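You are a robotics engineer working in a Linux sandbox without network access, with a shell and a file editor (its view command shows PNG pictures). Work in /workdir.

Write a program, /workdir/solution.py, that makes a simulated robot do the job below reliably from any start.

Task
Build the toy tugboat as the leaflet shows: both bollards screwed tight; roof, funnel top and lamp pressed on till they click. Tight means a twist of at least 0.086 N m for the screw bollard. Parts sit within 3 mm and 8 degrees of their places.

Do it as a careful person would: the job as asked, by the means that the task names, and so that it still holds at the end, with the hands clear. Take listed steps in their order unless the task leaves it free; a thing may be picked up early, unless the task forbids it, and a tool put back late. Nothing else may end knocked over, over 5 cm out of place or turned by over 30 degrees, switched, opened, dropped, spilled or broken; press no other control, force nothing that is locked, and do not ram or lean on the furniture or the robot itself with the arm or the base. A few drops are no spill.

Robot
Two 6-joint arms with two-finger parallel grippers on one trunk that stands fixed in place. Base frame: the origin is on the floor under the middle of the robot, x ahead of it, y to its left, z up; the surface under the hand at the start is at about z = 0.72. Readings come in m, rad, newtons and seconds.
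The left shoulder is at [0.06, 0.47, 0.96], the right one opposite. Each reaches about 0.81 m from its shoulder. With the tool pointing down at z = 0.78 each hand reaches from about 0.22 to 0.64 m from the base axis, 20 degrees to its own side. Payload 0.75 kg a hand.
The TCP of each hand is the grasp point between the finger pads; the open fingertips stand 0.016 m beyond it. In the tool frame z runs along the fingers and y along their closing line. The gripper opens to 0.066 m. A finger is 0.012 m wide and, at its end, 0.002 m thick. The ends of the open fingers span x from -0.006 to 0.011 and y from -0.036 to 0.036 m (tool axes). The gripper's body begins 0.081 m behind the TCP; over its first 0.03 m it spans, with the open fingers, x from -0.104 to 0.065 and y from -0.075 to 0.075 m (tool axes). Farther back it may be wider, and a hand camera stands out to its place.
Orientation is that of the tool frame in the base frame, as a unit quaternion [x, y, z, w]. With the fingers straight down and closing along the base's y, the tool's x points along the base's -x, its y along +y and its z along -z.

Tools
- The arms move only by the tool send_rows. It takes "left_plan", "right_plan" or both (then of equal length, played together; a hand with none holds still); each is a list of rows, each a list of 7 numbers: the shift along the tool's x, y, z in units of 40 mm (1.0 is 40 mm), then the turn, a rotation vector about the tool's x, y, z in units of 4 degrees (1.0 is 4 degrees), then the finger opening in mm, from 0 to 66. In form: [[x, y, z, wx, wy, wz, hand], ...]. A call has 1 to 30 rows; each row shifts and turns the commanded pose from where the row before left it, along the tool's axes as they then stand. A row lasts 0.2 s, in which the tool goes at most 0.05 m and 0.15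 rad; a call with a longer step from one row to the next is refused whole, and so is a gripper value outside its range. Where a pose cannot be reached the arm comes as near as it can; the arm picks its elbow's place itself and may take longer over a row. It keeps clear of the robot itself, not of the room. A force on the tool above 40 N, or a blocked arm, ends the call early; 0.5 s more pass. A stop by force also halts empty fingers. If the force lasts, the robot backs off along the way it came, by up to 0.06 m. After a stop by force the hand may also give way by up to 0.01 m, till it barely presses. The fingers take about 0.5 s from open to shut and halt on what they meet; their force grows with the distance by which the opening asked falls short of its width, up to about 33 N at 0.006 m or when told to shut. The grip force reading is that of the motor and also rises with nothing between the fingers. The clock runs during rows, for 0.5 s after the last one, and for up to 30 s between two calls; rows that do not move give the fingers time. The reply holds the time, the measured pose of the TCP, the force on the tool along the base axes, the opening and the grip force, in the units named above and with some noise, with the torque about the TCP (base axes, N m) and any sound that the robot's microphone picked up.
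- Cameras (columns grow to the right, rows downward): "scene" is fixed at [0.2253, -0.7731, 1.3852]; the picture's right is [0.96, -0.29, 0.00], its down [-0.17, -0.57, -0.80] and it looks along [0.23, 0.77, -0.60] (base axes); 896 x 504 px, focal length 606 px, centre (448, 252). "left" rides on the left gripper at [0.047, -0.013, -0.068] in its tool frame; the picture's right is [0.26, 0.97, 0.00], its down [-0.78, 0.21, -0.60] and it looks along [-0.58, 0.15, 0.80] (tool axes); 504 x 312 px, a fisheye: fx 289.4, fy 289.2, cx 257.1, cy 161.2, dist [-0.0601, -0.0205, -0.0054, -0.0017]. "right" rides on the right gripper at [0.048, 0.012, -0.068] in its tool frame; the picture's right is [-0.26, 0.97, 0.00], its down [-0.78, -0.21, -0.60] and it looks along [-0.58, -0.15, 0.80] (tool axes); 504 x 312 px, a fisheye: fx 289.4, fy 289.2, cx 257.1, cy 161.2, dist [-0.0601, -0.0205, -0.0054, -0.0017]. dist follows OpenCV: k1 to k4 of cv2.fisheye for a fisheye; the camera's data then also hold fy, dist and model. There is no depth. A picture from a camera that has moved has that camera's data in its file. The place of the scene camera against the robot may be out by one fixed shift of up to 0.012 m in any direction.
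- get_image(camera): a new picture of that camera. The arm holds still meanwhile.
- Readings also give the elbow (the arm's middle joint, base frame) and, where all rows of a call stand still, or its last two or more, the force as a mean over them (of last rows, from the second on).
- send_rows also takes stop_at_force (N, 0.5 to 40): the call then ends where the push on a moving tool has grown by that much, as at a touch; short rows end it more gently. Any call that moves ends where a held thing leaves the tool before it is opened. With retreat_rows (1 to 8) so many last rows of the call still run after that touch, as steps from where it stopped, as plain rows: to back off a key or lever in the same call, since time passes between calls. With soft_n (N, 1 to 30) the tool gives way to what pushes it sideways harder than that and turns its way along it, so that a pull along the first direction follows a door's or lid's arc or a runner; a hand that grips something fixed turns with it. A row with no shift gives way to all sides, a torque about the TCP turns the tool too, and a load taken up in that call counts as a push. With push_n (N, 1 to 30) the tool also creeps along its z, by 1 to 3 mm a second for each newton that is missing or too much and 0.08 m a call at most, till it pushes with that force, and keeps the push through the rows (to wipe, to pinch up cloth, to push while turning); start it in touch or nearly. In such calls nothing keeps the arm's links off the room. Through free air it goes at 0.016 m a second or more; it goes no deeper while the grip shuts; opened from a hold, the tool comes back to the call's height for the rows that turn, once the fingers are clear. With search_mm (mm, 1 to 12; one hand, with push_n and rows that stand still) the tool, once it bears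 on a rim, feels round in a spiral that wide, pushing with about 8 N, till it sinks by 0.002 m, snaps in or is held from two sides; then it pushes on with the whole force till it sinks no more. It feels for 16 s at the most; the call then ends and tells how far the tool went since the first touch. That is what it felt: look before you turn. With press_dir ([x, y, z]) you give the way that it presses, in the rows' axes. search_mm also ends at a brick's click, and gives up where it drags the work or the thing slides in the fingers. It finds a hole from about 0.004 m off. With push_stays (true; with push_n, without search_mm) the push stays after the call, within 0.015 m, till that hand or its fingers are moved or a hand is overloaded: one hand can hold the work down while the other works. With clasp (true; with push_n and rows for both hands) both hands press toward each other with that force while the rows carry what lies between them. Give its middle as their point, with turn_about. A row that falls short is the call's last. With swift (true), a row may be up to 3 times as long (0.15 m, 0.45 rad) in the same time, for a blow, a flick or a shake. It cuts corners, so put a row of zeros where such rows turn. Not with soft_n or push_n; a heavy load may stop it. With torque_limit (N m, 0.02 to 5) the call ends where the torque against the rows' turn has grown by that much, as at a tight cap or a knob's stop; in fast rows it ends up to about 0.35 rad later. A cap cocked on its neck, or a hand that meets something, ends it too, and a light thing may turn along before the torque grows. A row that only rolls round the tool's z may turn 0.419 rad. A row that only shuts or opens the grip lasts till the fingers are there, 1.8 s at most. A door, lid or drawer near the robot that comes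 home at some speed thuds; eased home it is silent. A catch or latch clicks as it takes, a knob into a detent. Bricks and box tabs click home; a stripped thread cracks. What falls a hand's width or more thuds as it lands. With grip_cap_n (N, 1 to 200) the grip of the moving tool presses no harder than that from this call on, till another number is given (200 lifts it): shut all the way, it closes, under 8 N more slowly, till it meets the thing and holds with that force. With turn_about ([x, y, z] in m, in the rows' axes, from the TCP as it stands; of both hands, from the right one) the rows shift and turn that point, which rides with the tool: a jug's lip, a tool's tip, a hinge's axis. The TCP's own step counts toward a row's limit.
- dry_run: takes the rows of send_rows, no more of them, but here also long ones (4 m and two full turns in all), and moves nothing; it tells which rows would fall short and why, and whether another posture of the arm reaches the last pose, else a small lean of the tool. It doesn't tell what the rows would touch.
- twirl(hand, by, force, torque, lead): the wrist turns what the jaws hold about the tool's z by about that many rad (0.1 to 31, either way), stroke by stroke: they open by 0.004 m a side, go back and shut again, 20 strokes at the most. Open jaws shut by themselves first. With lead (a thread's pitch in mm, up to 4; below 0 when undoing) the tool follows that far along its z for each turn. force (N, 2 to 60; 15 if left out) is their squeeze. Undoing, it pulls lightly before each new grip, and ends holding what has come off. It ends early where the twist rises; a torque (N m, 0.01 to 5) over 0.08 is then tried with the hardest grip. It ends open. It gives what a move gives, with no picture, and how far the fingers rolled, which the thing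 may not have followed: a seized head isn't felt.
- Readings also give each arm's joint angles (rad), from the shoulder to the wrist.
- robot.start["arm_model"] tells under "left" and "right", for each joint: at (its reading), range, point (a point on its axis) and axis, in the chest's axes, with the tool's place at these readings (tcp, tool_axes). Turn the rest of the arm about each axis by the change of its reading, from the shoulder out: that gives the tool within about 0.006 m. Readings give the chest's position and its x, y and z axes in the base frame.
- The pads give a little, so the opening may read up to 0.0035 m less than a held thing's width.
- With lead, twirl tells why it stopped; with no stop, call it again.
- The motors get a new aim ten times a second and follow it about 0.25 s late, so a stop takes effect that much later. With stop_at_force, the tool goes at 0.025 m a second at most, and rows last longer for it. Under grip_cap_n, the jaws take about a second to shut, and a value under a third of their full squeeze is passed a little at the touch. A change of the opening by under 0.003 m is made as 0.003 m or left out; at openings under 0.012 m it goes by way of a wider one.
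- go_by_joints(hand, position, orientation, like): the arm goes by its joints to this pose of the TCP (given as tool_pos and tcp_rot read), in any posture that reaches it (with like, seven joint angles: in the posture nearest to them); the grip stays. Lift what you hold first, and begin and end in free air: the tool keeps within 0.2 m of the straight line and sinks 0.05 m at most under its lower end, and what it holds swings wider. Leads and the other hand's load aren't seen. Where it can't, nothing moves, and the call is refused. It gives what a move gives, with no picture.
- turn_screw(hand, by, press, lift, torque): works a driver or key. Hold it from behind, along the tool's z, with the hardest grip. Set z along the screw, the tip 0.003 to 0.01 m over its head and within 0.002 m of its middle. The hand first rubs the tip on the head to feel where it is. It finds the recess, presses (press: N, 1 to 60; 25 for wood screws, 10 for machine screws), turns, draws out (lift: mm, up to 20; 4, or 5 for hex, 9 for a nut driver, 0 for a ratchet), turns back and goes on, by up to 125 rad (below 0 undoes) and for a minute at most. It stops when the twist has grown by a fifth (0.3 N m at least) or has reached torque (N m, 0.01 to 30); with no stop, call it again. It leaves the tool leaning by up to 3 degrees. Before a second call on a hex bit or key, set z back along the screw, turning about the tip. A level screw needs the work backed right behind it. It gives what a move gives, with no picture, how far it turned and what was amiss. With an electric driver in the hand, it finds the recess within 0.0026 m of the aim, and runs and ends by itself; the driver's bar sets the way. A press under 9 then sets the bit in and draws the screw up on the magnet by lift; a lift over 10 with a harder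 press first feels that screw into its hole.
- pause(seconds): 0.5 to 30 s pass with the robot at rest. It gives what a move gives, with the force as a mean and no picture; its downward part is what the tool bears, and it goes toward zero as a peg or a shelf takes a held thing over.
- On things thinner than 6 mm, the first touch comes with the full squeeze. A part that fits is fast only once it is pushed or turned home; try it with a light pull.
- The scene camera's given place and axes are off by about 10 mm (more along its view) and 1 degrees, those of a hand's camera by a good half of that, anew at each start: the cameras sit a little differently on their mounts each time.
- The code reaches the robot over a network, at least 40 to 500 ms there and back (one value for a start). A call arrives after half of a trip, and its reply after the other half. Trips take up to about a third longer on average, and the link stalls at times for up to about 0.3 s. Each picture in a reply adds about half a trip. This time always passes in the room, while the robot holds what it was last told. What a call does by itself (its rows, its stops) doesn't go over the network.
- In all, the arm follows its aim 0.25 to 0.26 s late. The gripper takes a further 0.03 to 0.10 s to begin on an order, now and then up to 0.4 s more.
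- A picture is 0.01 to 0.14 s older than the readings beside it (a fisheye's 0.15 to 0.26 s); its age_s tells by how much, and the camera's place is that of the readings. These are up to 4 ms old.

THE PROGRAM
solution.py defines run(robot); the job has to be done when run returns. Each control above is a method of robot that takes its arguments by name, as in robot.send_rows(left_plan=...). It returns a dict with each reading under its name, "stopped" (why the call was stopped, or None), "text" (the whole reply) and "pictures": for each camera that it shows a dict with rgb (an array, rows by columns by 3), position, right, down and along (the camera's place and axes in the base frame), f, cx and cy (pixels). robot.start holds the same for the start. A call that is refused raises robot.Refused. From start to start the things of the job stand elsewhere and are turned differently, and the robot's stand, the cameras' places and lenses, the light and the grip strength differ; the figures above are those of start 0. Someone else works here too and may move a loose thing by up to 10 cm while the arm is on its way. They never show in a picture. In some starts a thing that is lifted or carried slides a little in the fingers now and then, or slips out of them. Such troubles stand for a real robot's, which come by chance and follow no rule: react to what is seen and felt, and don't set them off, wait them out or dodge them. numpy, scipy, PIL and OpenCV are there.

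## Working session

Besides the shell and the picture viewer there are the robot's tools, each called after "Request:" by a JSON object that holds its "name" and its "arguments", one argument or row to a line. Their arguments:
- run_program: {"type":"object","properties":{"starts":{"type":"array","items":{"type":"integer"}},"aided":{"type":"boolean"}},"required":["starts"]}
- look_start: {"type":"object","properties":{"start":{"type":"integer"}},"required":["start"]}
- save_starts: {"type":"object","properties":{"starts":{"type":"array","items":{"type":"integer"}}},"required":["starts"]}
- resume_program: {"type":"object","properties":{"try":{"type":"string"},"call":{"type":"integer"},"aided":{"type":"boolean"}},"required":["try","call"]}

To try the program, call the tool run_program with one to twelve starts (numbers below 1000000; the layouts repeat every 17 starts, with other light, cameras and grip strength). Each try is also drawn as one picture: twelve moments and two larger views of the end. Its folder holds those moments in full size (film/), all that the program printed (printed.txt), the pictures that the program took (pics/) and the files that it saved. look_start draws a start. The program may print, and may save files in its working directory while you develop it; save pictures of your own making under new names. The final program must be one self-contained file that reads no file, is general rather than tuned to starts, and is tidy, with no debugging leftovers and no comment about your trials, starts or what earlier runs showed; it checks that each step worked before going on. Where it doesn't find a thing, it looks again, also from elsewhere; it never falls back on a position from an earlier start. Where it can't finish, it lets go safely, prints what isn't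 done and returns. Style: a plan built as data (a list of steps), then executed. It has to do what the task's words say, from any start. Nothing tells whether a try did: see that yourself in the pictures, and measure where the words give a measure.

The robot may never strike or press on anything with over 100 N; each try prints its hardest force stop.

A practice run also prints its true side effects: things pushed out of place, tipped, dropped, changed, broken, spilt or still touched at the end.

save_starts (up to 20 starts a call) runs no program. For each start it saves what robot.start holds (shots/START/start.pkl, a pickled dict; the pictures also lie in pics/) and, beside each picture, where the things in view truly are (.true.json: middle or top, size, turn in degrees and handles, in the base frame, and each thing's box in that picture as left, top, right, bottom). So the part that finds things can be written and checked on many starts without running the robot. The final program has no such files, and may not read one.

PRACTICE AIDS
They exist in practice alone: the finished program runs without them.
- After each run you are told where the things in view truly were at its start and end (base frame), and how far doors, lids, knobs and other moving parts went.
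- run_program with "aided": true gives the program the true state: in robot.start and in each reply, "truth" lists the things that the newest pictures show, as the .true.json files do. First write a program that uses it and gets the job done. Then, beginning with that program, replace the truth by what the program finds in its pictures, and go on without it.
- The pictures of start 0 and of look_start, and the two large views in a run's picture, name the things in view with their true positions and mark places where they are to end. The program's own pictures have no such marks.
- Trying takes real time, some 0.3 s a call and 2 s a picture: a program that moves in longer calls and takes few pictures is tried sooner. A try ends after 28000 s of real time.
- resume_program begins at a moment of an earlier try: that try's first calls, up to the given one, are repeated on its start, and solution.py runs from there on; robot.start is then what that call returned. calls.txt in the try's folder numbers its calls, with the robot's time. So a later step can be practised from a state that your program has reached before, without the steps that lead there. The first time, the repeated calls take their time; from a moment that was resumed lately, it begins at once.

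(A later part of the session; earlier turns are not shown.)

```bash
cd /workdir/src; cat vis.py scene.py
```

```text
from geo import *
# ---------------------------------------------------------------- pictures

class Picture:
    """One picture of a hand camera with its fisheye lens."""

    def __init__(self, data):
        self.soft = cv2.GaussianBlur(data["rgb"].astype(np.float32), (0, 0), 0.6)
        self.size = np.array(self.soft.shape[1::-1])
        self.odds = None
        self.focal = np.array([data["f"], data["fy"]])
        self.centre = np.array([data["cx"], data["cy"]])
        self.dist = np.array(data["dist"])
        self.given = frame(data["position"], Rotation.from_matrix(
            np.column_stack([data["right"], data["down"], data["along"]])).as_matrix())
        self.angles = np.linspace(0, 1.35, 600)
        self.bent = self._bend(self.angles)

    def _bend(self, angle):
        k, square = self.dist, angle * angle
        return angle * (1 + square * (k[0] + square * (k[1] + square * (k[2] + square * k[3]))))

    def project(self, points):
        """Pixels of points given in the camera's frame."""
        off_axis = np.maximum(np.hypot(points[..., 0], points[..., 1]), 1e-9)
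        angle = np.arctan2(off_axis, points[..., 2])
        bent = np.where(angle < 1.3, self._bend(np.minimum(angle, 1.3)), angle)
        return self.centre + self.focal * points[..., :2] * (bent / off_axis)[..., None]

    def rays(self, pixels):
        flat = (np.asarray(pixels, float) - self.centre) / self.focal
        bent = np.maximum(np.linalg.norm(flat, axis=-1), 1e-9)
        angle = np.interp(bent, self.bent, self.angles)
        return np.concatenate([flat * (np.sin(angle) / bent)[..., None], np.cos(angle)[..., None]], -1)

    def holds(self, pixels, margin=2.0):
        framed = ((pixels >= margin) & (pixels <= self.size - 1 - margin)).all(-1)
        return framed & (np.linalg.norm((pixels - self.centre) / self.focal, axis=-1) < 0.93)

    def colours(self, pixels):
        pixels = np.asarray(pixels, np.float32)
        flat = pixels.reshape(-1, 2)
        padded = np.zeros((-(-len(flat) // 256) * 256 + 256, 2), np.float32)
        padded[:len(flat)] = flat
        found = cv2.remap(self.soft, padded.reshape(-1, 256, 2), None, cv2.INTER_CUBIC, borderMode=cv2.BORDER_REPLICATE)
        return found.reshape(-1, 3)[:len(flat)].reshape(pixels.shape[:-1] + (3,))

    def board_colour(self):
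        """The colour in which the board shows, or None if too little of it does."""
        pixels = self.soft[::3, ::3].reshape(-1, 3)
        tint = np.log(pixels[:, ::2] + 8) - np.log(pixels[:, 1:2] + 8)
        board = (tint[:, 0] < -0.14) & (np.abs(tint[:, 1]) < 0.16) & (pixels[:, 1] > 50)
        if board.mean() < 0.02:
            return None
        board = (np.abs(tint - np.median(tint[board], 0)).max(1) < 0.07) & (pixels[:, 1] > 50)
        return np.median(pixels[board], 0)

    def sort_hues(self, board):
        """Work out for every other pixel how likely each paint is."""
        logs = np.log(cv2.resize(self.soft, None, fx=0.5, fy=0.5, interpolation=cv2.INTER_AREA) * (PAINTS["teal"] / board) + 8)
        features = np.stack([logs.mean(2), logs[..., 0] - logs[..., 1], logs[..., 2] - logs[..., 1]], -1)[:, :, None]
        table = np.array(list(HUES.values()), np.float32)
        distance = (((features.astype(np.float32) - table[:, 0::2]) / table[:, 1::2]) ** 2).sum(3)
        odds = (1 + distance / 8) ** -5.5 / table[:, 1::2].prod(1) ** 0.5
        self.odds = (255 * odds / (odds.sum(2, keepdims=True) + 0.02)).astype(np.uint8)

    def hues(self, pixels):
        cell = np.clip((pixels + 0.5) / 2, 0, self.size // 2 - 1).astype(int)
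        return self.odds[cell[..., 1], cell[..., 0]]


def render(camera, bodies, rays):
    """Depth, body index, shaded colour and hue that a camera would see along its rays; bodies are (shape, pose)."""
    depth, owner, hue = np.full(len(rays), np.inf), np.full(len(rays), -1), np.full(len(rays), -1)
    colour = np.tile(np.array(PAINTS["table"], np.float32), (len(rays), 1))
    for index, (shape, pose) in enumerate(bodies):
        local = inverse(pose) @ camera
        reach, face = shape.cast(local[:3, 3], rays @ local[:3, :3].T)
        nearer = np.flatnonzero(reach < depth)
        upward = shape.normals[face[nearer]] @ pose[2, :3]
        mirrors = (shape.paints[face[nearer]] == HUE_OF["steel"]) & (upward < 0.5)
        depth[nearer], owner[nearer], hue[nearer] = reach[nearer], index, np.where(mirrors, -1, shape.paints[face[nearer]])
        colour[nearer] = shape.colours[face[nearer]] * np.where(mirrors, 0.36, 0.72 + 0.28 * upward)[:, None]
    return depth, owner, colour, hue


class Edges:
    """Points on the visible edges of one body in one picture, and where the picture shows them."""

    def __init__(self, **fields):
        self.__dict__.update(fields)

    def only(self, keep):
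        return Edges(**{k: v[keep] if isinstance(v, np.ndarray) else v for k, v in self.__dict__.items()})


def expected_edges(picture, camera, bodies, wanted, spacing=4.0, guard=None):
    """For each wanted body, its edges that should show, with the colour step expected across them."""
    found = []
    for index in wanted:
        shape, pose = bodies[index]
        local = inverse(camera) @ pose
        edge, fraction = shape.outline(inverse(local)[:3, 3], spacing / picture.focal[0])
        points, tangents = shape.on_edges(edge, fraction)
        seen = carry(local, points)
        pixels = picture.project(seen)
        along = unit(picture.project(carry(local, points + tangents * 1e-4)) - pixels)
        edges = Edges(body=index, edge=edge, fraction=fraction, points=points, pixels=pixels,
                      normals=along[:, ::-1] * (1, -1), depth=np.linalg.norm(seen, axis=1))
        keep = picture.holds(pixels, 3.0) & (seen[:, 2] > 0)
        if guard is not None:
            cell = np.clip(np.round(pixels).astype(int), 0, picture.size - 1)
            keep &= ~guard[cell[:, 1], cell[:, 0]]
        found.append(edges.only(keep))
    if not found:
        return []
    probes = np.concatenate([e.pixels[:, None] + e.normals[:, None] * np.array([-1.3, -0.25, 0.25, 1.3])[:, None]
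                             for e in found])
    depth, owner, colour, _ = render(camera, bodies, picture.rays(probes.reshape(-1, 2)))
    depth, owner, colour = depth.reshape(-1, 4), owner.reshape(-1, 4), colour.reshape(-1, 4, 3)
    start = 0
    for k, edges in enumerate(found):
        part = slice(start, start + len(edges.depth))
        start = part.stop
        beyond, mine = depth[part] - edges.depth[:, None], owner[part] == edges.body
        slack = 0.0008 + 0.012 * edges.depth[:, None]
        touching = (mine & (np.abs(beyond) < 2 * slack))[:, 1:3].any(1)
        open_view = (beyond[:, 1:3].max(1) > -0.5 * slack[:, 0]) & ((beyond > -slack) | mine).all(1)
        gap = np.clip(np.minimum(beyond[:, 2], 1) - np.minimum(beyond[:, 1], 1), -0.008, 0.008) / 0.008
        gap = np.where(np.abs(gap) > 0.3, gap, 0)[:, None]
        before, after = colour[part, 0] * (1 + 0.2 * np.minimum(gap, 0)), colour[part, 3] * (1 - 0.2 * np.maximum(gap, 0))
        edges.step, edges.border = after - before, mine[:, 0] != mine[:, 3]
        plain = (np.abs(colour[part, 0] - colour[part, 1]).max(1) < 25) & (np.abs(colour[part, 2] - colour[part, 3]).max(1) < 25)
        edges.plain = plain
        found[k] = edges.only(touching & open_view & (np.linalg.norm(edges.step, axis=1) > 14))
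    return found


def match_edges(picture, edges, reach):
    """Search across each expected edge for the colour step that suits it best."""
    steps = np.arange(-reach - 1.0, reach + 1.01, 0.5)
    lines = edges.pixels[:, None] + edges.normals[:, None] * steps[:, None]
    side = edges.normals[:, None, ::-1] * (1, -1)
    profile = (picture.colours(lines - side) + picture.colours(lines) + picture.colours(lines + side)) / 3
    slope = profile[:, 2:] - profile[:, :-2]
    steps = steps[1:-1]
    way = unit(edges.step)[:, None]
    rise = (slope * way).sum(2)
    stray = np.linalg.norm(slope - rise[..., None] * way, axis=2)
    peak = np.zeros_like(rise, bool)
    peak[:, 1:-1] = (rise[:, 1:-1] >= rise[:, :-2]) & (rise[:, 1:-1] > rise[:, 2:])
    due = np.linalg.norm(edges.step, axis=1)[:, None] * 0.3
    merit = np.minimum(rise - 0.5 * stray, due + 0.2 * rise) * np.exp(-0.5 * (steps / (0.8 * reach)) ** 2)
    merit = np.where(peak & picture.holds(lines[:, 1:-1], 1.0), merit, -1)
    best = np.clip(merit.argmax(1), 1, len(steps) - 2)
    row = np.arange(len(best))
    low, top, high = rise[row, best - 1], rise[row, best], rise[row, best + 1]
    offset = steps[best] + 0.25 * np.clip((low - high) / np.minimum(low - 2 * top + high, -1e-6), -1, 1)
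    edges.offset = offset
    edges.target = edges.pixels + edges.normals * offset[:, None]
    edges.weight = np.where((merit[row, best] > 0) & (top > np.maximum(2.0, 0.2 * due[:, 0])), top ** 2 / (top ** 2 + 64), 0)
    edges.weight *= np.where(edges.plain, 1, 0.4)
    return edges


def edge_terms(picture, local, edges, scale):
    """Residuals in pixels, their derivatives by a small motion of the body in its own frame, and robust weights."""
    seen = carry(local, edges.points)
    pixels = picture.project(seen)
    miss = ((pixels - edges.target) * edges.normals).sum(1)
    slope = np.stack([((picture.project(seen + 1e-6 * axis) - pixels) * edges.normals).sum(1) / 1e-6
                      for axis in local[:3, :3].T], 1)
    weight = edges.weight / (1 + (miss / scale) ** 2) ** 2
    return miss, np.hstack([slope, cross(edges.points, slope)]), weight
from space import *
# ---------------------------------------------------------------- what the cameras tell

FLAT = np.array([30 * MM, 30 * MM, 1e-6, 1e-6, 1e-6, 1.0])
SLACK = np.array([0.35 * MM] * 3 + [0.002] * 3)
IN_CRADLE = np.array([1 * MM, 1 * MM, 1e-6, 1e-6, 1e-6, 0.008])
ARM_SPREAD = np.array([0.01] * 3 + [0.03] * 3 + [0.001] + [0.03] * 5)
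KNUCKLES = {side: Shape().box((-32, 29), sorted((side * 9, side * 45)), (-81, -39), "finger").done() for side in (-1, 1)}


class Shot:
    """A picture with the joint angles at which it was taken."""

    def __init__(self, arm, picture):
        self.arm, self.picture, self.joints, self.opening = arm, picture, arm.joints.copy(), arm.opening
        self.slack, self.masks = np.eye(4), None
        self.slack = inverse(self.camera) @ arm.trim @ self.camera
        board = picture.board_colour()
        arm.board_colour = arm.board_colour if board is None else board
        picture.sort_hues(arm.board_colour)

    @property
    def camera(self):
        return self.arm.base @ linkage(self.joints + self.arm.zero)[2] @ self.arm.mount @ self.slack

    def hand(self, shapes=FINGERS):
        tool = self.camera @ inverse(self.arm.mount)
        return [(shape, tool @ frame((0, side * self.opening / 2, 0))) for side, shape in shapes.items()]

    def sketch(self, bodies):
        """The distance and the hue of the bodies at every third pixel."""
        cells = np.stack(np.meshgrid(*(np.arange(1, size, 3) for size in self.picture.size)), -1)
        depth, _, _, hue = render(self.camera, bodies, self.picture.rays(cells.reshape(-1, 2)))
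        return depth.reshape(cells.shape[:2]), hue.reshape(cells.shape[:2])

    def guard(self, held=False):
        """The pixels that the hand may cover; a held part is seen up to the very fingers."""
        if self.masks is None:
            masks = [np.isfinite(self.sketch(self.hand(shapes))[0]).repeat(3, 0).repeat(3, 1) for shapes in (KNUCKLES, FINGERS)]
            self.masks = [cv2.dilate(mask.astype(np.uint8), np.ones((9, 9))) > 0 for mask in (masks[0] | masks[1], masks[0])]
        return self.masks[held]

    def shows(self, point):
        seen = carry(inverse(self.camera), point)
        pixel = self.picture.project(seen)
        return seen[2] > 0 and self.picture.holds(pixel, 8) and not self.guard()[int(pixel[1]), int(pixel[0])]

    def edges(self, parts, wanted, reach, spacing=3.0, held=False):
        bodies = [(part.shape, part.pose) for part in parts] + self.hand()
        found = expected_edges(self.picture, self.camera, bodies, [parts.index(part) for part in wanted], spacing, self.guard(held))
        return [(part, match_edges(self.picture, edges, reach)) for part, edges in zip(wanted, found) if len(edges.depth)]


def in_frame(terms, pose, target):
    """Turn derivatives by a motion in the frame `pose` into those by a motion in the frame `target`."""
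    local = inverse(target) @ pose
    shift = terms[:, :3] @ local[:3, :3].T
    return np.hstack([shift, terms[:, 3:] @ local[:3, :3].T + cross(local[:3, 3], shift)])


def find_mount(arm, shots):
    """Work out how the camera sits on the hand from the outlines of the fingers."""
    shifts = (np.array(list(np.ndindex(15, 15, 19))) - (7, 7, 9)) * (2, 2, 2.5) * MM
    score, arm.mount = np.zeros(len(shifts)), arm.nominal_mount

    def outlines(shot):
        fingers = [(shape, frame((0, side * shot.opening / 2, 0))) for side, shape in FINGERS.items()]
        found = expected_edges(shot.picture, arm.mount, fingers, (0, 1), 3.0)
        return [(inverse(arm.mount) @ pose, edges.only(edges.border)) for (_, pose), edges in zip(fingers, found)]

    for shot in shots:
        grey = np.log(shot.picture.soft.max(2) + 5)
        bright = cv2.GaussianBlur(np.clip(grey, *np.percentile(grey, (20, 50))), (0, 0), 1.5)
        for _, edges in outlines(shot):
            edges = edges.only((edges.points[:, 2] > -0.025) & (np.arange(len(edges.depth)) % 2 == 0))
            for way in (-1, 1):
                points = shot.picture.rays(edges.pixels + way * 6 * edges.normals) * edges.depth[:, None]
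                cell = np.clip(shot.picture.project(points - shifts[:, None]).astype(int), 0, shot.picture.size - 1)
                score += way * bright[cell[..., 1], cell[..., 0]] @ np.sign(edges.step[:, 0])
    arm.mount = arm.nominal_mount @ frame(shifts[score.argmax()])
    prior = np.diag(np.repeat([0.01, 0.015], 3) ** -2.0)
    for reach in (12, 8, 6, 4, 3, 2, 2):
        normal, pull, fits = prior.copy(), prior @ step_of(inverse(arm.nominal_mount) @ arm.mount), []
        for shot in shots:
            for local, edges in outlines(shot):
                miss, slope, weight = edge_terms(shot.picture, local, match_edges(shot.picture, edges, reach), max(0.6, 0.35 * reach))
                slope = -in_frame(slope, local, np.eye(4))
                normal, pull = normal + slope.T @ (slope * weight[:, None]), pull + slope.T @ (weight * miss)
                fits.extend((np.abs(miss) < 0.8) & (weight > 0))
        arm.mount = arm.mount @ nudge(-np.linalg.solve(normal, pull))
    return np.mean(fits)


def calibrate(shots, parts, loose, reaches):
    """Adjust the arms, the pictures and the loose parts together till the parts' edges fit all pictures."""
    arms = list(dict.fromkeys(shot.arm for shot in shots))
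    places, size = {}, 0
    for thing, count in [(arm, 12) for arm in arms] + [(thing, 6) for thing in shots + loose]:
        places[thing], size = np.arange(size, size + count), size + count
    for reach in reaches:
        found = [(shot, part, edges) for shot in shots for part, edges in shot.edges(parts, parts, reach, 4.0 + reach / 4)]
        for scale in (max(0.8, 0.6 * reach), max(0.6, 0.3 * reach)):
            spread, pull = np.zeros(size), np.zeros(size)
            for arm in arms:
                spread[places[arm]], pull[places[arm]] = ARM_SPREAD, np.append(step_of(inverse(arm.shoulder) @ arm.base), arm.zero)
            for shot in shots:
                spread[places[shot]], pull[places[shot]] = SLACK * max(1, reach / 6), step_of(shot.slack)
            for part in loose:
                spread[places[part]] = FLAT * (0.2, 0.2, 1, 1, 1, 0.2)
            normal, pull, chains, fits = np.diag(spread ** -2), pull / spread ** 2, {}, {shot: [0] for shot in shots}
            for shot in shots:
                axes, pivots, _ = linkage(shot.joints + shot.arm.zero)
                joints = np.hstack([cross(pivots, axes), axes])
                chains[shot] = shot.camera, np.vstack([np.eye(6), joints]).T
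            for shot, part, edges in found:
                camera, chain = chains[shot]
                miss, slope, weight = edge_terms(shot.picture, inverse(camera) @ part.pose, edges, scale)
                terms = [-in_frame(slope, part.pose, shot.arm.base) @ chain, -in_frame(slope, part.pose, camera)]
                index = [places[shot.arm], places[shot]]
                if part in loose:
                    terms.append(in_frame(slope, part.pose, frame(part.pose[:3, 3])))
                    index.append(places[part])
                terms, index, weight = np.hstack(terms), np.concatenate(index), weight / max(1, reach / 3) ** 2
                normal[np.ix_(index, index)] += terms.T @ (terms * weight[:, None])
                pull[index] += terms.T @ (weight * miss)
                fits[shot].extend((np.abs(miss) < 0.8) & (weight > 0))
            step = -np.linalg.solve(normal, pull)
            for arm in arms:
                arm.base, arm.zero = arm.base @ nudge(step[places[arm][:6]]), arm.zero + step[places[arm][6:]]
            for shot in shots:
                shot.slack = shot.slack @ nudge(step[places[shot]])
            for part in loose:
                part.pose = frame(part.pose[:3, 3] + step[places[part][:3]], rot_of(step[places[part][3:]]) @ part.pose[:3, :3])
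    return np.array([np.mean(fits[shot]) for shot in shots])


def fit(shots, parts, moving, spread, reaches, about=None, held=False):
    """Move some parts as one body till their edges fit the pictures; gives the share of edges that do, and their number."""
    about = frame(moving[0].middle) if about is None else about
    first, total, fits = [part.pose for part in moving], np.zeros(6), []
    for reach in reaches:
        found = [(shot, shot.camera, part, edges) for shot in shots for part, edges in shot.edges(parts, moving, reach, 2.0, held)]
        for scale in (max(0.8, 0.6 * reach), max(0.7, 0.4 * reach), max(0.6, 0.25 * reach)):
            normal, pull, fits = np.diag(spread ** -2.0), total / spread ** 2, []
            doubt = max(1, reach / 2) * max(1, sum(len(entry[3].depth) for entry in found) / 300)
            for shot, camera, part, edges in found:
                miss, slope, weight = edge_terms(shot.picture, inverse(camera) @ part.pose, edges, scale)
                slope, weight = in_frame(slope, part.pose, shifted(about, about[:3, :3] @ total[:3])), weight / doubt
                normal, pull = normal + slope.T @ (slope * weight[:, None]), pull + slope.T @ (weight * miss)
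                fits.extend((np.abs(miss) < 0.9) & (weight > 0))
            total = total - np.linalg.solve(normal, pull)
            for part, pose in zip(moving, first):
                part.pose = about @ nudge(total) @ inverse(about) @ pose
    for part, pose in zip(moving, first):
        if part.kind.repeats == ROUND:
            part.pose = part.pose @ frame(rot=rot_z(-step_of(inverse(pose) @ part.pose)[5]))
    return np.sum(fits) / (len(fits) + 5), len(fits)


def register(shot, parts, plays, boat, spread, reaches):
    """Move the camera of a picture, the parts of the boat as one, and each known part within its play, till their edges fit.

    Gives for each part that shows the share of its edges that fit and their number, and the motion of the boat."""
    known, slack, keel = list(plays), shot.slack, frame(boat[0].middle)
    first, middles = [part.pose for part in known], [frame(part.middle) for part in known]
    spreads = np.concatenate([spread, IN_CRADLE, *plays.values()])
    total, shares = np.zeros(len(spreads)), {}
    for reach in reaches:
        found, shares = shot.edges(parts, known, reach, 2.0), {}
        for scale in (max(0.8, 0.6 * reach), max(0.7, 0.4 * reach), max(0.6, 0.25 * reach)):
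            firm = spreads ** -2.0 * np.where(np.arange(len(spreads)) < 12, 1, max(1, reach / 3) ** 2)
            normal, pull, camera = np.diag(firm), total * firm, shot.camera
            for part, edges in found:
                miss, slope, weight = edge_terms(shot.picture, inverse(camera) @ part.pose, edges, scale)
                terms = np.hstack([-in_frame(slope, part.pose, camera), in_frame(slope, part.pose, keel) * (part in boat),
                                   in_frame(slope, part.pose, frame(part.middle))])
                index = np.append(np.arange(12), np.arange(12, 18) + 6 * known.index(part))
                shares[part] = np.mean((np.abs(miss) < 0.9) & (weight > 0)), len(miss)
                weight = weight / max(1, reach / 2) / (1 + len(miss) / 150)
                normal[np.ix_(index, index)] += terms.T @ (terms * weight[:, None])
                pull[index] += terms.T @ (weight * miss)
            total = total - np.linalg.solve(normal, pull)
            shot.slack, motion = slack @ nudge(total[:6]), keel @ nudge(total[6:12]) @ inverse(keel)
            for part, pose, middle, step in zip(known, first, middles, total.reshape(-1, 6)[2:]):
                part.pose = (motion if part in boat else np.eye(4)) @ middle @ nudge(step) @ inverse(middle) @ pose
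    return shares, motion


def align(shot, parts):
    """Turn the camera of a picture till the colours of known parts roughly fall where they show."""
    _, hue = shot.sketch([(part.shape, part.pose) for part in parts])
    hue = np.where(cv2.dilate((hue >= 0).astype(np.uint8), np.ones((13, 13))) > 0, np.maximum(hue, HUE_OF["teal"]), -1)
    row, column = np.nonzero((hue >= 0) & ~shot.guard()[1::3, 1::3])
    row, column = (index[::len(index) // 1200 + 1] for index in (row, column))
    if len(row) < 200:
        return
    rays, best = shot.picture.rays(np.column_stack([column, row]) * 3 + 1), np.zeros(3)
    for step, count in ((0.03, 9), (0.01, 7)):
        turns = best + (np.array(list(np.ndindex(count, count, count))) - count // 2) * step
        pixels = shot.picture.project(rays @ Rotation.from_rotvec(turns).as_matrix())
        cell = np.clip(pixels.astype(int), 0, shot.picture.size - 1)
        odds = shot.picture.odds[cell[..., 1] // 2, cell[..., 0] // 2, hue[row, column]]
        seen = shot.picture.holds(pixels) & ~shot.guard()[cell[..., 1], cell[..., 0]]
        best = turns[((odds * seen).sum(1) / (seen.sum(1) + 30) - 300 * (turns ** 2).sum(1)).argmax()]
    shot.slack = shot.slack @ frame(rot=rot_of(best))


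class Layers:
    """What the pictures show at a few heights over a patch of the table, leaving out the parts that are known."""

    LEVELS = np.array([4, 11, 19, 32]) * MM
    patterns = {}

    def __init__(self, shots, parts, low, high, cell, floor=TABLE_TOP):
        self.low, self.cell = np.array(low), cell
        cells = tuple(((np.array(high) - low) / cell).astype(int))
        self.floor = height_map(parts, self.low, cells, cell, floor)
        flat = self.low + np.stack(np.meshgrid(*map(np.arange, cells), indexing="ij"), -1) * cell
        points = np.concatenate([np.dstack([flat, self.floor + level]).reshape(-1, 3) for level in self.LEVELS]).astype(np.float32)
        total, weight = np.zeros((len(points), len(HUES)), np.float32), np.zeros((len(points), 1), np.float32)
        for shot in shots:
            seen = carry(inverse(shot.camera).astype(np.float32), points)
            reach = np.linalg.norm(seen, axis=1)
            index = np.flatnonzero((seen[:, 2] > 0.55 * reach) & (reach < 0.55))
            pixels = shot.picture.project(seen[index])
            inside = shot.picture.holds(pixels)
            index, pixels = index[inside], pixels[inside]
            column, row = (pixels + 0.5).astype(int).T
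            depth, hue = shot.sketch([(part.shape, part.pose) for part in parts])
            known = cv2.dilate((hue[..., None] == np.arange(len(HUES))).astype(np.uint8), np.ones((3, 3)))
            known[..., HUE_OF["teal"]] = 0
            known[..., HUE_OF["steel"]] = known[..., HUE_OF["white"]] = known[..., HUE_OF["steel"]] | known[..., HUE_OF["white"]]
            share = ((depth[row // 3, column // 3] > reach[index]) & ~shot.guard()[row, column]) * (0.2 / reach[index]) ** 3
            total[index] += shot.picture.hues(pixels) * (1 - known[row // 3, column // 3]) * (share[:, None] / 255).astype(np.float32)
            weight[index, 0] += share
        self.odds = ((total @ ALIKE + 0.02 * 0.3) / (weight + 0.02)).reshape(len(self.LEVELS), *cells, -1)

    def pattern(self, kind, rest):
        """How a part shows in the layers when it is seen from all round: a zero-mean mask for each level and hue."""
        key = kind, rest, self.cell
        if key not in self.patterns:
            corners = carry(kind.rests[rest], kind.shape.vertices)
            middle = (corners.min(0) + corners.max(0)) / 2 * (1, 1, 0)
            pose, half = shifted(kind.rests[rest], -middle), int((np.hypot(*(corners - middle).T[:2]).max() + 0.01) / self.cell)
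            flat = (np.array(list(np.ndindex(2 * half + 1, 2 * half + 1))) - half) * self.cell
            masks = {}
            for k, height in enumerate(self.LEVELS[self.LEVELS < max(corners[:, 2].max() + MM, 0.005)]):
                points, shares = np.column_stack([flat, np.full(len(flat), height)]), np.zeros((len(flat), len(HUES)))
                for eye in [0.25 * UP] + [rot_z(turn * np.pi / 4) @ (0.13, 0, 0.22) for turn in range(8)]:
                    hue = render(frame(eye), [(kind.shape, pose)], unit(points - eye))[3]
                    shares += (hue[:, None] == np.arange(len(HUES))) / 9
                for hue in np.flatnonzero(shares.max(0) > 0.3):
                    mask = shares[:, hue].reshape(2 * half + 1, -1).astype(np.float32)
                    near = cv2.dilate((shares.sum(1) > 0.4).reshape(mask.shape).astype(np.uint8),
                                      cv2.getStructuringElement(cv2.MORPH_ELLIPSE, (2 * int(0.008 / self.cell) + 1,) * 2)) > 0
                    masks[k, hue] = (mask - mask[near].mean()) * near
            scale = sum((mask ** 2).sum() for mask in masks.values())
            self.patterns[key] = pose, {which: mask / scale for which, mask in masks.items()}, half
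        return self.patterns[key]

    def guesses(self, kind, rest, count):
        """The likeliest poses of a part that lies in a given way, with their scores."""
        pose, masks, half = self.pattern(kind, rest)
        on_end = abs(kind.rests[rest][2, 2]) > 0.9
        period = 360 // kind.repeats if on_end else 360
        yaws = np.arange(0, period, 15 if half * self.cell < 0.05 else 7.5 if half * self.cell < 0.1 else 5)
        best, which = np.full(self.floor.shape, -1, np.float32), np.zeros(self.floor.shape)
        for yaw in yaws:
            spin = cv2.getRotationMatrix2D((half, half), yaw, 1)
            score = sum(cv2.filter2D(self.odds[level, ..., hue], -1, cv2.warpAffine(mask, spin, mask.shape))
                        for (level, hue), mask in masks.items())
            which[score > best], best = yaw, np.maximum(best, score)
        best *= np.where(self.floor > TABLE_TOP + MM, 1, 0.7)
        found = []
        for _ in range(count):
            cell = np.unravel_index(best.argmax(), best.shape)
            around = tuple(slice(max(k - half // 2, 0), k + half // 2 + 1) for k in cell)
            place = (*(self.low + np.array(cell) * self.cell), np.percentile(self.floor[around], 60))
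            found.append((float(best[cell]), frame(place, rot_z(np.radians(which[cell]))) @ pose))
            best[around] = -1
        return found


def nearest(shots, point, count):
    return sorted((shot for shot in shots if shot.shows(point)), key=lambda shot: np.linalg.norm(shot.camera[:3, 3] - point))[:count]


def around(parts, part):
    """The parts that may hide or back a part, and the part itself."""
    return [other for other in parts if other is not part and
            np.linalg.norm(other.middle - part.middle) < other.shape.radius + part.shape.radius + 0.08] + [part]


def agreement(shots, parts, part):
    """How well the pictures show the part's colours where it should show."""
    odds, bodies = [], [(other.shape, other.pose) for other in parts]
    for shot in shots:
        corners = shot.picture.project(carry(inverse(shot.camera) @ part.pose, part.shape.vertices))
        low, high = np.maximum(corners.min(0), 0), np.minimum(corners.max(0), shot.picture.size - 1)
        pixels = low + np.array(list(np.ndindex(22, 22))) / 21 * np.maximum(high - low, 0)
        pixels = pixels[shot.picture.holds(pixels)]
        _, owner, _, hue = render(shot.camera, bodies + shot.hand(), shot.picture.rays(pixels))
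        mine = (owner == parts.index(part)) & (hue >= 0)
        shown = shot.picture.hues(pixels[mine]) @ ALIKE / 255
        odds.extend(shown[np.arange(mine.sum()), hue[mine]])
    return np.sum(odds) / (len(odds) + 10)


def swivelled(shots, part, pose):
    """A part's pose and, if the part can swivel, that pose turned till its outer end falls on its colour in the pictures."""
    if not part.kind.swivels:
        return [pose]
    points = part.shape.skin(2 * MM)
    points = points[points[:, 0] > part.shape.high[0] / 2]
    poses = [pose @ frame(rot=rot_z(angle)) for angle in np.radians(range(0, 360, 2))]
    shown = [sum(shot.picture.hues(shot.picture.project(carry(inverse(shot.camera) @ each, points)))[:, part.shape.paints[0]].mean()
                 for shot in shots) for each in poses]
    return [pose, poses[np.argmax(shown)]]


def merit(shots, parts, part, spread, reaches=(8, 5, 3, 2)):
    """Fit a part to the pictures; gives how well it then suits them, and how many of its edge points should show."""
    company = around(parts, part)
    share, count = fit(shots, company, [part], spread, reaches)
    return share + 0.5 * agreement(shots, company, part), count
```

```bash
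cd /workdir/src; cat bench.py space.py steps.py
```

```text
from scene import *
# ---------------------------------------------------------------- what stands on the table

ROUGH = np.array([30 * MM, 30 * MM, 10 * MM, 0.04, 0.04, 0.3])
NEARBY = FLAT * (0.2, 0.2, 1, 1, 1, 0.3)
LEANING = np.array([6 * MM] * 3 + [0.2] * 3)
DRIFT = np.array([1.2 * MM] * 3 + [0.006] * 3)
OVERVIEWS = ((0.29, -5, 66), (0.33, 5, 30), (0.33, 5, 10), (0.38, 14, 66))
SURVEY = ((-0.1, 0.05), (0.07, 0.07), (0.04, 0.25), (-0.15, 0.25))
BOARD_IN_HULL = frame((-0.018, -0.06, 0))
UNKNOWN = Part(Kind("unknown", Shape().box((0, 800), (-600, 600), (0, 90), "table")), frame((0.1, 0, BOARD_TOP)))
SURE, FAIR, LIKELY = 0.9, 0.78, 0.68
NOTHING = np.zeros((0, 3))


def overlap(one, other):
    """Whether the middle of either part lies within the other."""
    inside = [carry(inverse(a.pose), b.middle) for a, b in ((one, other), (other, one))]
    return any(((point > part.shape.low - 2 * MM) & (point < part.shape.high + 2 * MM)).all()
               for point, part in zip(inside, (one, other)) if part.shape.radius < 0.1)


def play(part):
    """How far a part may stand from where it is thought to be."""
    turn = 0.35 * MM / part.shape.radius
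    if part.kind in (HULL, BOARD):
        return np.array([0.15 * MM] * 3 + [turn / 2] * 3)
    return np.array([0.5 * MM, 0.5 * MM, 0.3 * MM, turn, turn, turn]) * (1 if part.fitted else (1, 1, 0.7, 0.3, 0.3, 1))


def suspects(layers, shots, known, kind, rest, count, usual):
    """Places where parts of this kind may lie in this way, flat as usual or leaning on something, each with its merit."""
    on_end, found = abs(kind.rests[rest][2, 2]) > 0.9, []
    turns = (0, np.pi) if kind.repeats == 1 or not on_end else (0, QUARTER) if kind.repeats == 2 else (0,)
    for score, pose in layers.guesses(kind, rest, count + 6):
        if score < 0.1 or len(found) > count and sum(worth > SURE for worth, _ in found) >= count:
            break
        parts = [Part(kind, spun(pose, turn, carry(pose, kind.shape.middle))) for turn in turns]
        trials = [(merit(nearest(shots, part.middle, 5), known, part, NEARBY)[0], part) for part in parts]
        worth, part = max(trials, key=lambda trial: trial[0])
        if 0.3 < worth < 1.05 and not usual:
            leaning = Part(kind, part.pose)
            better = merit(nearest(shots, part.middle, 5), known, leaning, LEANING, (12, 8, 6, 5, 3, 2))[0] - 0.15
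            worth, part = (better, leaning) if better > worth else (worth, part)
        found.append((worth, part))
    return found


class Bench:
    """All that is known of the things on the table, and the moves that serve to look at them."""

    def __init__(self, link):
        self.arms, self.parts, self.missing = link.arms, [], list(KIT)
        self.hull, self.board, self.leads = None, None, []

    def loose(self, kind):
        return [part for part in self.parts if part.kind is kind and not part.fitted]

    def leaflet_foot(self, along):
        """How far ahead the leaflet may begin at some places along the table: behind the hull, and behind any part that lies there."""
        x, y = self.hull.pose[:2, 3] + (0.14, 0.05) if self.hull else (0.6, 0)
        foot = np.where(np.abs(along - y) < 0.3, x, 1.0)
        for part in self.parts:
            if not part.fitted and part.middle[0] > x - 0.025:
                foot = np.maximum(foot, (part.middle[0] + part.shape.radius + 0.015) * (np.abs(along - part.middle[1]) < 0.08))
        return foot

    def ground(self, *without, wary=False, coming=()):
        """The free space; a wary one also keeps above anything that has not been found."""
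        return Ground([part for part in self.parts if part not in without] + [UNKNOWN] * wary + list(coming), self.leaflet_foot)

    def travel(self, arm, joints, ground, load=NOTHING):
        """Take an arm, with the points of its load, to some joint angles; the other one makes way first."""
        other = self.arms[arm is self.arms[0]]
        if np.abs(other.joints - other.rest).max() > 0.1:
            self.park(other)
        self.go(arm, joints, ground, load)

    def climb(self, arm):
        """Raise an empty hand over all that may stand on the table unseen."""
        short = BOARD_TOP + UNKNOWN.shape.high[2] + 0.015 - carry(arm.pose, hand_points(arm, arm.opening))[:, 2].min()
        if short > 0.01:
            self.go(arm, raised(arm, arm.joints, arm.pose[2, 3] + short), self.ground())

    def park(self, arm):
        if self.missing:
            self.climb(arm)
        self.go(arm, arm.rest, self.ground(wary=bool(self.missing)))

    def go(self, arm, joints, ground, load=NOTHING):
        """Take an arm to some joint angles; fingers that are to open wider do so only at the end."""
        arm.trim, grip = np.eye(4), arm.grip
        points = np.concatenate([hand_points(arm, arm.opening if len(load) else min(grip, arm.opening)), load])
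        if np.abs(joints - arm.joints).max() > 2e-3:
            path = low_route(arm, ground, joints, points) if len(load) else None
            if path is None:
                stops = route(arm, ground, joints, points)
                path = np.concatenate([arm.path_to(a, b) for a, b in zip(stops, stops[1:])])
            else: note('  low route', len(path), np.array([arm.pose_at(q)[2, 3] - BOARD_TOP for q in path[::2]]) / MM)  #DEV
            arm.get_in_step()
            arm.grip = grip if grip < arm.opening + 3 * MM else arm.opening
            arm.follow(path, settle=2)
        arm.set_grip(grip)

    def look(self, arm, *doubtful, spread=DRIFT, host=None):
        """Take a picture, and correct the arm's reading by the parts in it that are not in doubt.

        The places of the boat and of the `host` are corrected too, and a loose part that is plainly not there counts as lost."""
        shot, poses = Shot(arm, arm.photograph()), {part: part.pose for part in self.parts}
        boat = [part for part in self.parts if part.fitted and part is not self.board]
        plays = {part: play(part) for part in self.parts if part not in doubtful}
        shares, motion = register(shot, self.parts, plays, boat, spread, (8, 4, 2))
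        shot.shares = {part: share for part, (share, count) in shares.items() if count >= 40}
        shot.moved = step_of(inverse(motion @ poses[host]) @ host.pose) if host else None  #DEV
        for part, pose in poses.items():
            part.pose = part.pose if part is host else motion @ pose if part in boat else pose
        shot.moved = shot.moved, 'boat', step_of(inverse(self.board.pose @ inverse(BOARD_IN_HULL)) @ self.hull.pose)[[0, 1, 5]] / (MM, MM, np.pi / 180)  #DEV
        arm.trim = shot.camera @ inverse(arm.mount) @ inverse(arm.pose) @ arm.trim
        shot.quality = np.median(list(shot.shares.values()) or [0])  #DEV
        if np.median(list(shot.shares.values()) or [0]) > 0.45:
            for part, share in shot.shares.items():
                if share < 0.2 and not part.fitted and agreement([shot], around(self.parts, part), part) < 0.12:
                    note('  audit', part.kind.name, share, shot)  #DEV
                    self.lose(part)
        return shot

    def visit(self, arm, target, distances):
        """Bring the camera before a spot from several sides in turn."""
        ground, eyes = self.ground(wary=True), []
        self.climb(arm)
        for distance in distances:
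            for further in (0.0, 0.04, 0.08, 0.13):
                joints = viewpoint(arm, ground, target, distance + further, eyes)
                if joints is not None:
                    arm.grip = WIDE_OPEN
                    self.travel(arm, joints, ground)
                    eyes.append((arm.pose @ arm.mount)[:3, 3])
                    yield
                    break

    def overview(self, arm, aside=0.0):
        shots = []
        for x, tilt, opening in OVERVIEWS:
            pose = frame((x, (aside - 0.03) * arm.mirror, 1.04), tool_turn(0, np.radians(tilt)))
            if not shots or np.abs(arm.joints_at(pose) - arm.joints).max() > 0.05:
                self.travel(arm, arm.joints_at(pose), self.ground(wary=True))
            arm.set_grip(opening * MM)
            shots.append(Shot(arm, arm.photograph()))
        return shots

    def find_big(self, kind, shots, layers):
        """Find the hull or the deck in pictures that do not yet agree with each other."""
        pose, trials = layers.guesses(kind, 0, 1)[0][1], []
        for turn in (0, np.pi):
            parts = [Part(kind, spun(pose, turn, pose[:3, 3])) for _ in shots]
            scores = [np.prod(fit([shot], [part], [part], ROUGH, (20, 14, 10, 6, 3, 2))) for shot, part in zip(shots, parts)]
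            trials.append((sum(scores), parts[np.argmax(scores)].pose))
        pose = max(trials, key=lambda trial: trial[0])[1]
        return Part(kind, frame((*pose[:2, 3], BOARD_TOP), rot_z(heading(pose))))

    def get_bearings(self, arm):
        """Calibrate an arm on the hull and the deck, from another place if they do not show well."""
        for aside in (0.0, -0.08, 0.06):
            arm.base, arm.zero = arm.shoulder.copy(), np.zeros(6)
            shots, parts = self.overview(arm, aside), self.parts
            if find_mount(arm, shots) < 0.5:
                continue
            if not parts:
                layers = Layers(shots, [], (0.1, -0.4), (0.75, 0.4), 4 * MM, BOARD_TOP)
                parts = [self.find_big(kind, shots, layers) for kind in (HULL, DECK_PLATE)]
            for shot in shots:
                align(shot, parts)
            if np.median(calibrate(shots, parts, [] if self.parts else parts, (20, 14, 10, 7, 5, 3))) > 0.45:
                self.parts, self.hull, self.hull.fitted = parts, parts[0], True
                return shots
        raise Setback("the hull and the deck do not show")

    def survey(self):
        """Look the whole table over with both hands, calibrating them on the way, and find the parts."""
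        self.parts, self.missing, self.hull, everything = [], list(KIT), None, []
        for arm in self.arms:
            shots = self.get_bearings(arm)
            for count, (ahead, aside) in enumerate(SURVEY):
                for _ in self.visit(arm, self.hull.pose[:3, 3] + (ahead, 0.015 - aside * arm.mirror, 0.01), (0.28, 0.22)):
                    shots.append(Shot(arm, arm.photograph()))
                    if count < 2:
                        align(shots[-1], self.parts)
                        calibrate(shots, self.parts, [], (10, 5))
            everything += shots
        calibrate(everything, self.parts, self.parts, (8, 5, 3))
        self.board = Part(BOARD, self.hull.pose @ BOARD_IN_HULL)
        self.board.fitted = True
        self.parts.append(self.board)
        middle = self.hull.pose[:2, 3]
        for usual in (True, False):
            doubtful = self.search(everything, middle - (0.3, 0.42), middle + (0.2, 0.45), SURE, usual)
        self.quality = calibrate(everything, self.parts, self.parts, (5, 3, 2))
        self.check(doubtful)
        self.seek(everywhere=True)

    def search(self, shots, low, high, least, usual=False):
        """Find missing parts in pictures of a patch of the table, lying as they usually do or in any way; gives the doubtful finds."""
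        if not self.missing or not shots:
            return []
        layers, doubtful = Layers(shots, self.parts, low, high, 2 * MM), []
        found = [suspect for kind in dict.fromkeys(self.missing) for rest in range(len(kind.rests))
                 if not usual or rest == (kind is LAMP)
                 for suspect in suspects(layers, shots, self.parts, kind, rest, self.missing.count(kind), usual)]
        for worth, part in sorted(found, key=lambda suspect: -suspect[0]):
            if worth > LIKELY - 0.15 and part.kind in self.missing and not any(overlap(part, other) for other in self.parts + doubtful):
                if worth > least:
                    part.merit = worth  #DEV
                    note('  found', part.kind.name, worth, part.middle / MM, np.degrees(lean(part.pose)))  #DEV
                    self.add(part)
                else:
                    note('  doubtful', part.kind.name, worth, part.middle / MM, np.degrees(lean(part.pose)))  #DEV
                    doubtful.append(part)
        return doubtful

    def search_round(self, spot, reach, distances, least):
        arms = self.arms[::1 if spot[1] < 0 else -1]
        for arm in arms:
            shots = [self.look(arm) for _ in self.visit(arm, spot, distances)]
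            note('  seek', spot / MM, [kind.name for kind in self.missing], *shots)  #DEV
            if len(shots) > 1:
                return self.search(shots, spot[:2] - reach, spot[:2] + reach, least)
        return []

    def check(self, doubtful):
        """Take a close look at the likeliest of some doubtful finds."""
        for part in doubtful[:3]:
            if part.kind in self.missing:
                self.search_round(part.middle, part.shape.radius + 0.04, (0.2, 0.18, 0.18), FAIR)

    def seek(self, everywhere=False):
        """Look for the missing parts where they were last seen, and then, if asked, all over the table."""
        spots = [self.hull.pose[:3, 3] + (x, y, 0.01) for y in (0.1, -0.08, 0.29, -0.27) for x in (-0.13, 0.07)] * everywhere
        while self.missing and (self.leads or spots):
            self.check(self.search_round((self.leads or spots).pop(0), 0.15, (0.28, 0.24, 0.22), SURE))
        self.leads = []

    def add(self, part):
        self.missing.remove(part.kind)
        self.parts.append(part)

    def lose(self, part, spot=None):
        """Forget where a part is, and note where to look for it first."""
        if part in self.parts:
            self.parts.remove(part)
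            self.missing.append(part.kind)
            self.leads.append(np.append((part.middle if spot is None else spot)[:2], BOARD_TOP + 0.015))
from parts import *
# ---------------------------------------------------------------- free space

GAZE = unit([0.0, -0.33, 1.0])
MARGINS = ((0, 0.2), (1, 0.4), (2, 0.6), (4, 0.8), (7, 0.8), (12, 12.0))
AMPLE = len(MARGINS)
STAND_FRONT, STAND_TOP, CLIMB = 0.183, 0.84, 1.5
HAND_BOXES = (((-28, 28), (-79, 79), (-115, -78)), ((-110, -20), (-29, 29), (-140, -84)),
              ((20, 70), (-5, 31), (-112, -62)), ((-35, 35), (-35, 35), (-230, -115)))
KNUCKLE = ((-30, 29), (6, 30), (-81, -37))
FINGER_POINTS, KNUCKLE_POINTS = FINGERS[1].skin(3 * MM), Shape().box(*KNUCKLE, "finger").done().skin(9 * MM)
FINGER_POINTS = FINGER_POINTS[FINGER_POINTS[:, 2] > -0.04]
PALM_POINTS = np.concatenate([Shape().box(*box, "finger").done().skin(10 * MM) for box in HAND_BOXES])


def paired(points, opening):
    one = points + (0, opening / 2, 0)
    return np.concatenate([one, one * (1, -1, 1)])


def palm_points(arm, opening):
    return np.concatenate([PALM_POINTS * (1, arm.mirror, 1), paired(KNUCKLE_POINTS, opening)])


def hand_points(arm, opening):
    return np.concatenate([palm_points(arm, opening), paired(FINGER_POINTS, opening)])


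def lifted(poses, by):
    return poses + frame(UP * by) - np.eye(4)


def height_map(parts, corner, cells, cell, floor):
    top = np.full(cells, floor, np.float32)
    faces = [carry(part.pose, part.shape.vertices)[part.shape.quads[part.shape.normals @ part.pose[2, :3] > 0.02]] for part in parts]
    for face in sorted((face for some in faces for face in some), key=lambda face: face[:, 2].max()):
        cv2.fillConvexPoly(top, np.round((face[:, :2] - corner)[:, ::-1] / cell * 16).astype(np.int32), float(face[:, 2].max()), shift=4)
    return top


class Ground:
    """Height maps of all that stands on the table, each with a wider margin than the one before."""

    def __init__(self, parts, back_wall=np.ones_like, floor=TABLE_TOP, corner=(0.1, -0.6), size=(800, 1200)):
        self.corner, self.size, self.floor = np.array(corner), np.array(size), floor
        top = height_map(parts, self.corner, size, MM, floor)
        beyond = corner[0] + np.arange(size[0])[:, None] * MM - back_wall(corner[1] + np.arange(size[1]) * MM)
        top = np.maximum(top, floor + np.clip(1.75 * beyond, 0, 0.33)).astype(np.float32)
        if floor == TABLE_TOP:
            top[:int((STAND_FRONT - corner[0]) / MM)] = STAND_TOP
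        maps, grown = [], 0
        for across, above in MARGINS:
            top = cv2.dilate(top, cv2.getStructuringElement(cv2.MORPH_ELLIPSE, (2 * (across - grown) + 1,) * 2))
            maps.append((top + np.float32(above * MM - floor)).astype(np.float16))
            grown = across
        self.maps = np.stack(maps, -1).reshape(-1, AMPLE)

    def cells(self, points):
        cell = np.clip(((points[..., :2] - self.corner) / MM + 0.5).astype(int), 0, self.size - 1)
        return cell[..., 0] * self.size[1] + cell[..., 1]

    def room(self, poses, points):
        """For each pose, how many of the margins the points keep; 0 is a collision."""
        kept = np.zeros(len(poses), int)
        for start in range(0, len(poses), 100):
            some = poses[start:start + 100]
            placed = points @ some[:, :3, :3].transpose(0, 2, 1) + (some[:, None, :3, 3] - UP * self.floor)
            cells, kept[start:start + 100] = self.cells(placed), AMPLE
            pose, point = np.nonzero(self.maps[cells, -1] > placed[..., 2])
            np.minimum.at(kept, start + pose, (self.maps[cells[pose, point]] <= placed[pose, point, 2:]).sum(1))
        return kept

    def depth(self, poses, points):
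        """For each pose, by how much it has to rise for the points to keep the widest margin."""
        placed = points @ poses[:, :3, :3].transpose(0, 2, 1) + (poses[:, None, :3, 3] - UP * self.floor)
        return (self.maps[self.cells(placed), -1] - placed[..., 2]).max(1)

    def hides(self, target, eyes):
        """Whether something stands between a point and each of the eyes."""
        line = target + unit(eyes - target)[:, None] * np.arange(0.025, 0.12, 0.003)[:, None]
        return (self.maps[self.cells(line), 2] > line[..., 2] - self.floor).any(1)


def raised(arm, joints, height):
    """The joints that hold the tool at a height, drawn toward the shoulder as far as the reach demands."""
    pose = arm.pose_at(joints)
    lift, inward = max(height - pose[2, 3], 0), unit((arm.base[:3, 3] - pose[:3, 3]) * (1, 1, 0))
    for ease, back in ((ease, back) for ease in (1, 0.7, 0.4, 0) for back in np.arange(0, 0.6 * lift + MM, 0.005)):
        turn = rot_of(vector_of(tool_turn(heading(pose) + np.pi, 0) @ pose[:3, :3].T) * (1 - ease))
        high = frame(pose[:3, 3] + UP * lift + inward * back, turn @ pose[:3, :3])
        if arm.reaches(high) and np.abs(arm.joints_at(high) - joints).max() < 1.5:
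            return arm.joints_at(high)
    return joints


def route(arm, ground, goal, points):
    """A series of joint angles that takes the points, which ride with the tool, up, across and down to the goal."""
    start, best = arm.joints, None
    ends = [arm.pose_at(start), arm.pose_at(goal)]
    tight = ground.room(np.array(ends), points)
    for lift in (None, 0.0, 0.025, 0.05, 0.08, 0.12, 0.17, 0.23):
        stops = [start, goal]
        if lift is not None:
            stops[1:1] = [raised(arm, joints, max(end[2, 3] for end in ends) + lift) for joints in stops]
        poses = np.array([arm.pose_at(joints) for a, b in zip(stops, stops[1:])
                          for joints in np.linspace(a, b, int(np.abs(b - a).max() / 0.025) + 2)])
        due = np.full(len(poses), AMPLE)
        for end, room in zip(ends, tight):
            if room < AMPLE:
                due = np.minimum(due, room + np.linalg.norm(poses[:, :3, 3] - end[:3, 3], axis=1) // 0.012)
        short = np.maximum(due - ground.room(poses, points), 0).max()
        if best is None or short < best[0]:
            best = short, stops
        if short == 0:
            break
    if best[0] > 2:
        raise Setback(f"the {arm.side} arm has no free way")
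    return [start] + [stop for before, stop in zip(best[1], best[1][1:]) if np.abs(stop - before).max() > 1e-4]


def low_route(arm, ground, goal, points):
    """Rows that carry a load to the goal no higher than the things on the way demand, or None if the arm cannot follow."""
    joints = np.linspace(arm.joints, goal, 60)
    poses = np.array([arm.pose_at(each) for each in joints])
    height, gone = poses[:, 2, 3], np.append(0, np.cumsum(np.linalg.norm(np.diff(poses[:, :2, 3], axis=0), axis=1)))
    least = height + ground.depth(poses, points)
    least = np.maximum(least + np.minimum(np.minimum(gone, gone[-1] - gone) / 3, 8 * MM), min(height[0], height[-1]))
    least[[0, -1]] = np.maximum(least[[0, -1]], height[[0, -1]])
    least = (least - CLIMB * np.abs(gone[:, None] - gone)).max(1)
    least = np.minimum(np.maximum.accumulate(least), np.maximum.accumulate(least[::-1])[::-1])
    poses[:, 2, 3] = least
    way = np.vstack([joints[0], arm.joints_at(poses), goal])
    if not arm.reaches(poses).all() or np.abs(np.diff(way[1:-1], axis=0)).max() > 0.25:
        return None
    return arm.rows_along(way, 0.7)


def viewpoint(arm, ground, target, distance, taken=(), slant=0.45):
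    """Joint angles from which the hand's camera sees a point well, and from another side than the eyes in `taken`."""
    ahead, poses = arm.bearing(target), []
    for yaw, tilt in ((ahead + yaw, tilt) for yaw in np.radians(range(-150, 151, 15)) for tilt in np.radians(range(-40, 41, 10))):
        turn = tool_turn(yaw, tilt)
        poses.append(frame(target - turn @ carry(arm.mount, GAZE * distance), turn))
    poses = np.array(poses)
    poses = poses[arm.reaches(poses)]
    poses = poses[ground.room(lifted(poses, -0.015), hand_points(arm, WIDE_OPEN)) == AMPLE]
    if not len(poses):
        return None
    eyes, joints = (poses @ arm.mount)[:, :3, 3], arm.joints_at(poses)
    sights = unit(eyes - target)
    cost = 4 * (np.arccos(sights[:, 2]) - slant) ** 2 + 0.25 * np.abs(joints - arm.joints).max(1) + 3 * ground.hides(target, eyes)
    cost += 0.3 * np.maximum(0.6 - joints[:, [2, 4]], 0).sum(1) / 0.3 + 0.1 * np.abs(joints[:, 5])
    for eye in taken:
        cost += 1.5 * np.exp(-0.5 * (np.linalg.norm(sights - unit(eye - target), axis=1) / 0.35) ** 2)
    return joints[cost.argmin()]
from plan import *
# ---------------------------------------------------------------- the plan

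class Step:
    """A part to be fitted: on which part and where, how deep it goes in, and which of its points have to meet."""

    def __init__(self, name, kind, host, at, depth, fasten=None, marks=((0, 0, 0),), yaw=0.0, rests=0.0, circles=6):
        self.name, self.kind, self.host, self.fasten, self.rests, self.circles = name, kind, host, fasten, rests * MM, circles
        self.offset, self.depth, self.marks = frame(np.array(at) * MM, rot_z(yaw)), depth * MM, np.array(marks) * MM


def corners(length, width):
    return level(oblong(length, width), 0)


STEPS = [
    Step("aft ballast weight", WEIGHT, "hull", (POCKETS[0], 0, FLOOR), 4.4, marks=corners(14, 14)),
    Step("fore ballast weight", WEIGHT, "hull", (POCKETS[1], 0, FLOOR), 4.4, marks=corners(14, 14)),
    Step("deck", DECK_PLATE, "hull", (-0.75, 0, RIM + 0.3), 20.2, marks=[(x, 0, 0) for x in HOLES]),
    Step("aft bollard", BOLLARD, "hull", (STUDS[0], 0, 49.7), 14.2, "screw", rests=7.2),
    Step("fore bollard", BOLLARD, "hull", (STUDS[1], 0, 49.7), 14.2, "screw", rests=7.2),
    Step("port barrel", BARREL, "deck", (*CUP, DECK), 6.4),
    Step("starboard barrel", BARREL, "deck", (CUP[0], -CUP[1], DECK), 6.4),
    Step("port life ring", LIFE_RING, "deck", (*PEG, DECK), 11.1),
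    Step("starboard life ring", LIFE_RING, "deck", (PEG[0], -PEG[1], DECK), 11.1),
    Step("cabin", CABIN_BOX, "deck", (0.15, 0, DECK), 12.6, marks=corners(45, 23)),
    Step("lower red funnel ring", RED_RING, "cabin", (POST, 0, 36.3), 50.5),
    Step("white funnel ring", WHITE_RING, "cabin", (POST, 0, 50.3), 36.5),
    Step("upper red funnel ring", RED_RING, "cabin", (POST, 0, 64.3), 22.5),
    Step("funnel top", FUNNEL_TOP, "cabin", (POST, 0, 78.5), 8.3, "press", rests=1.5),
    Step("wheelhouse", WHEELHOUSE, "cabin", (26.95, 0, 36.3), 6.2, marks=corners(16, 19)),
    Step("roof", ROOF_PLATE, "wheelhouse", (0, 0, 31.6), 3.8, "press", corners(18, 21), rests=1.4),
    Step("mast", MAST, "roof", (0, 0, 11.1), 11.2),
    Step("pennant", PENNANT, "mast", (0, 0, 26), 40.7, yaw=np.pi),
    Step("lamp", LAMP, "mast", (0, 0, 58.2), 8.5, "press", rests=1.7, circles=0),
    Step("paddle wheel", WHEEL, "hull", FORK, 27.0, marks=[(0, y, 0) for y in (-27, 27)]),
]
```

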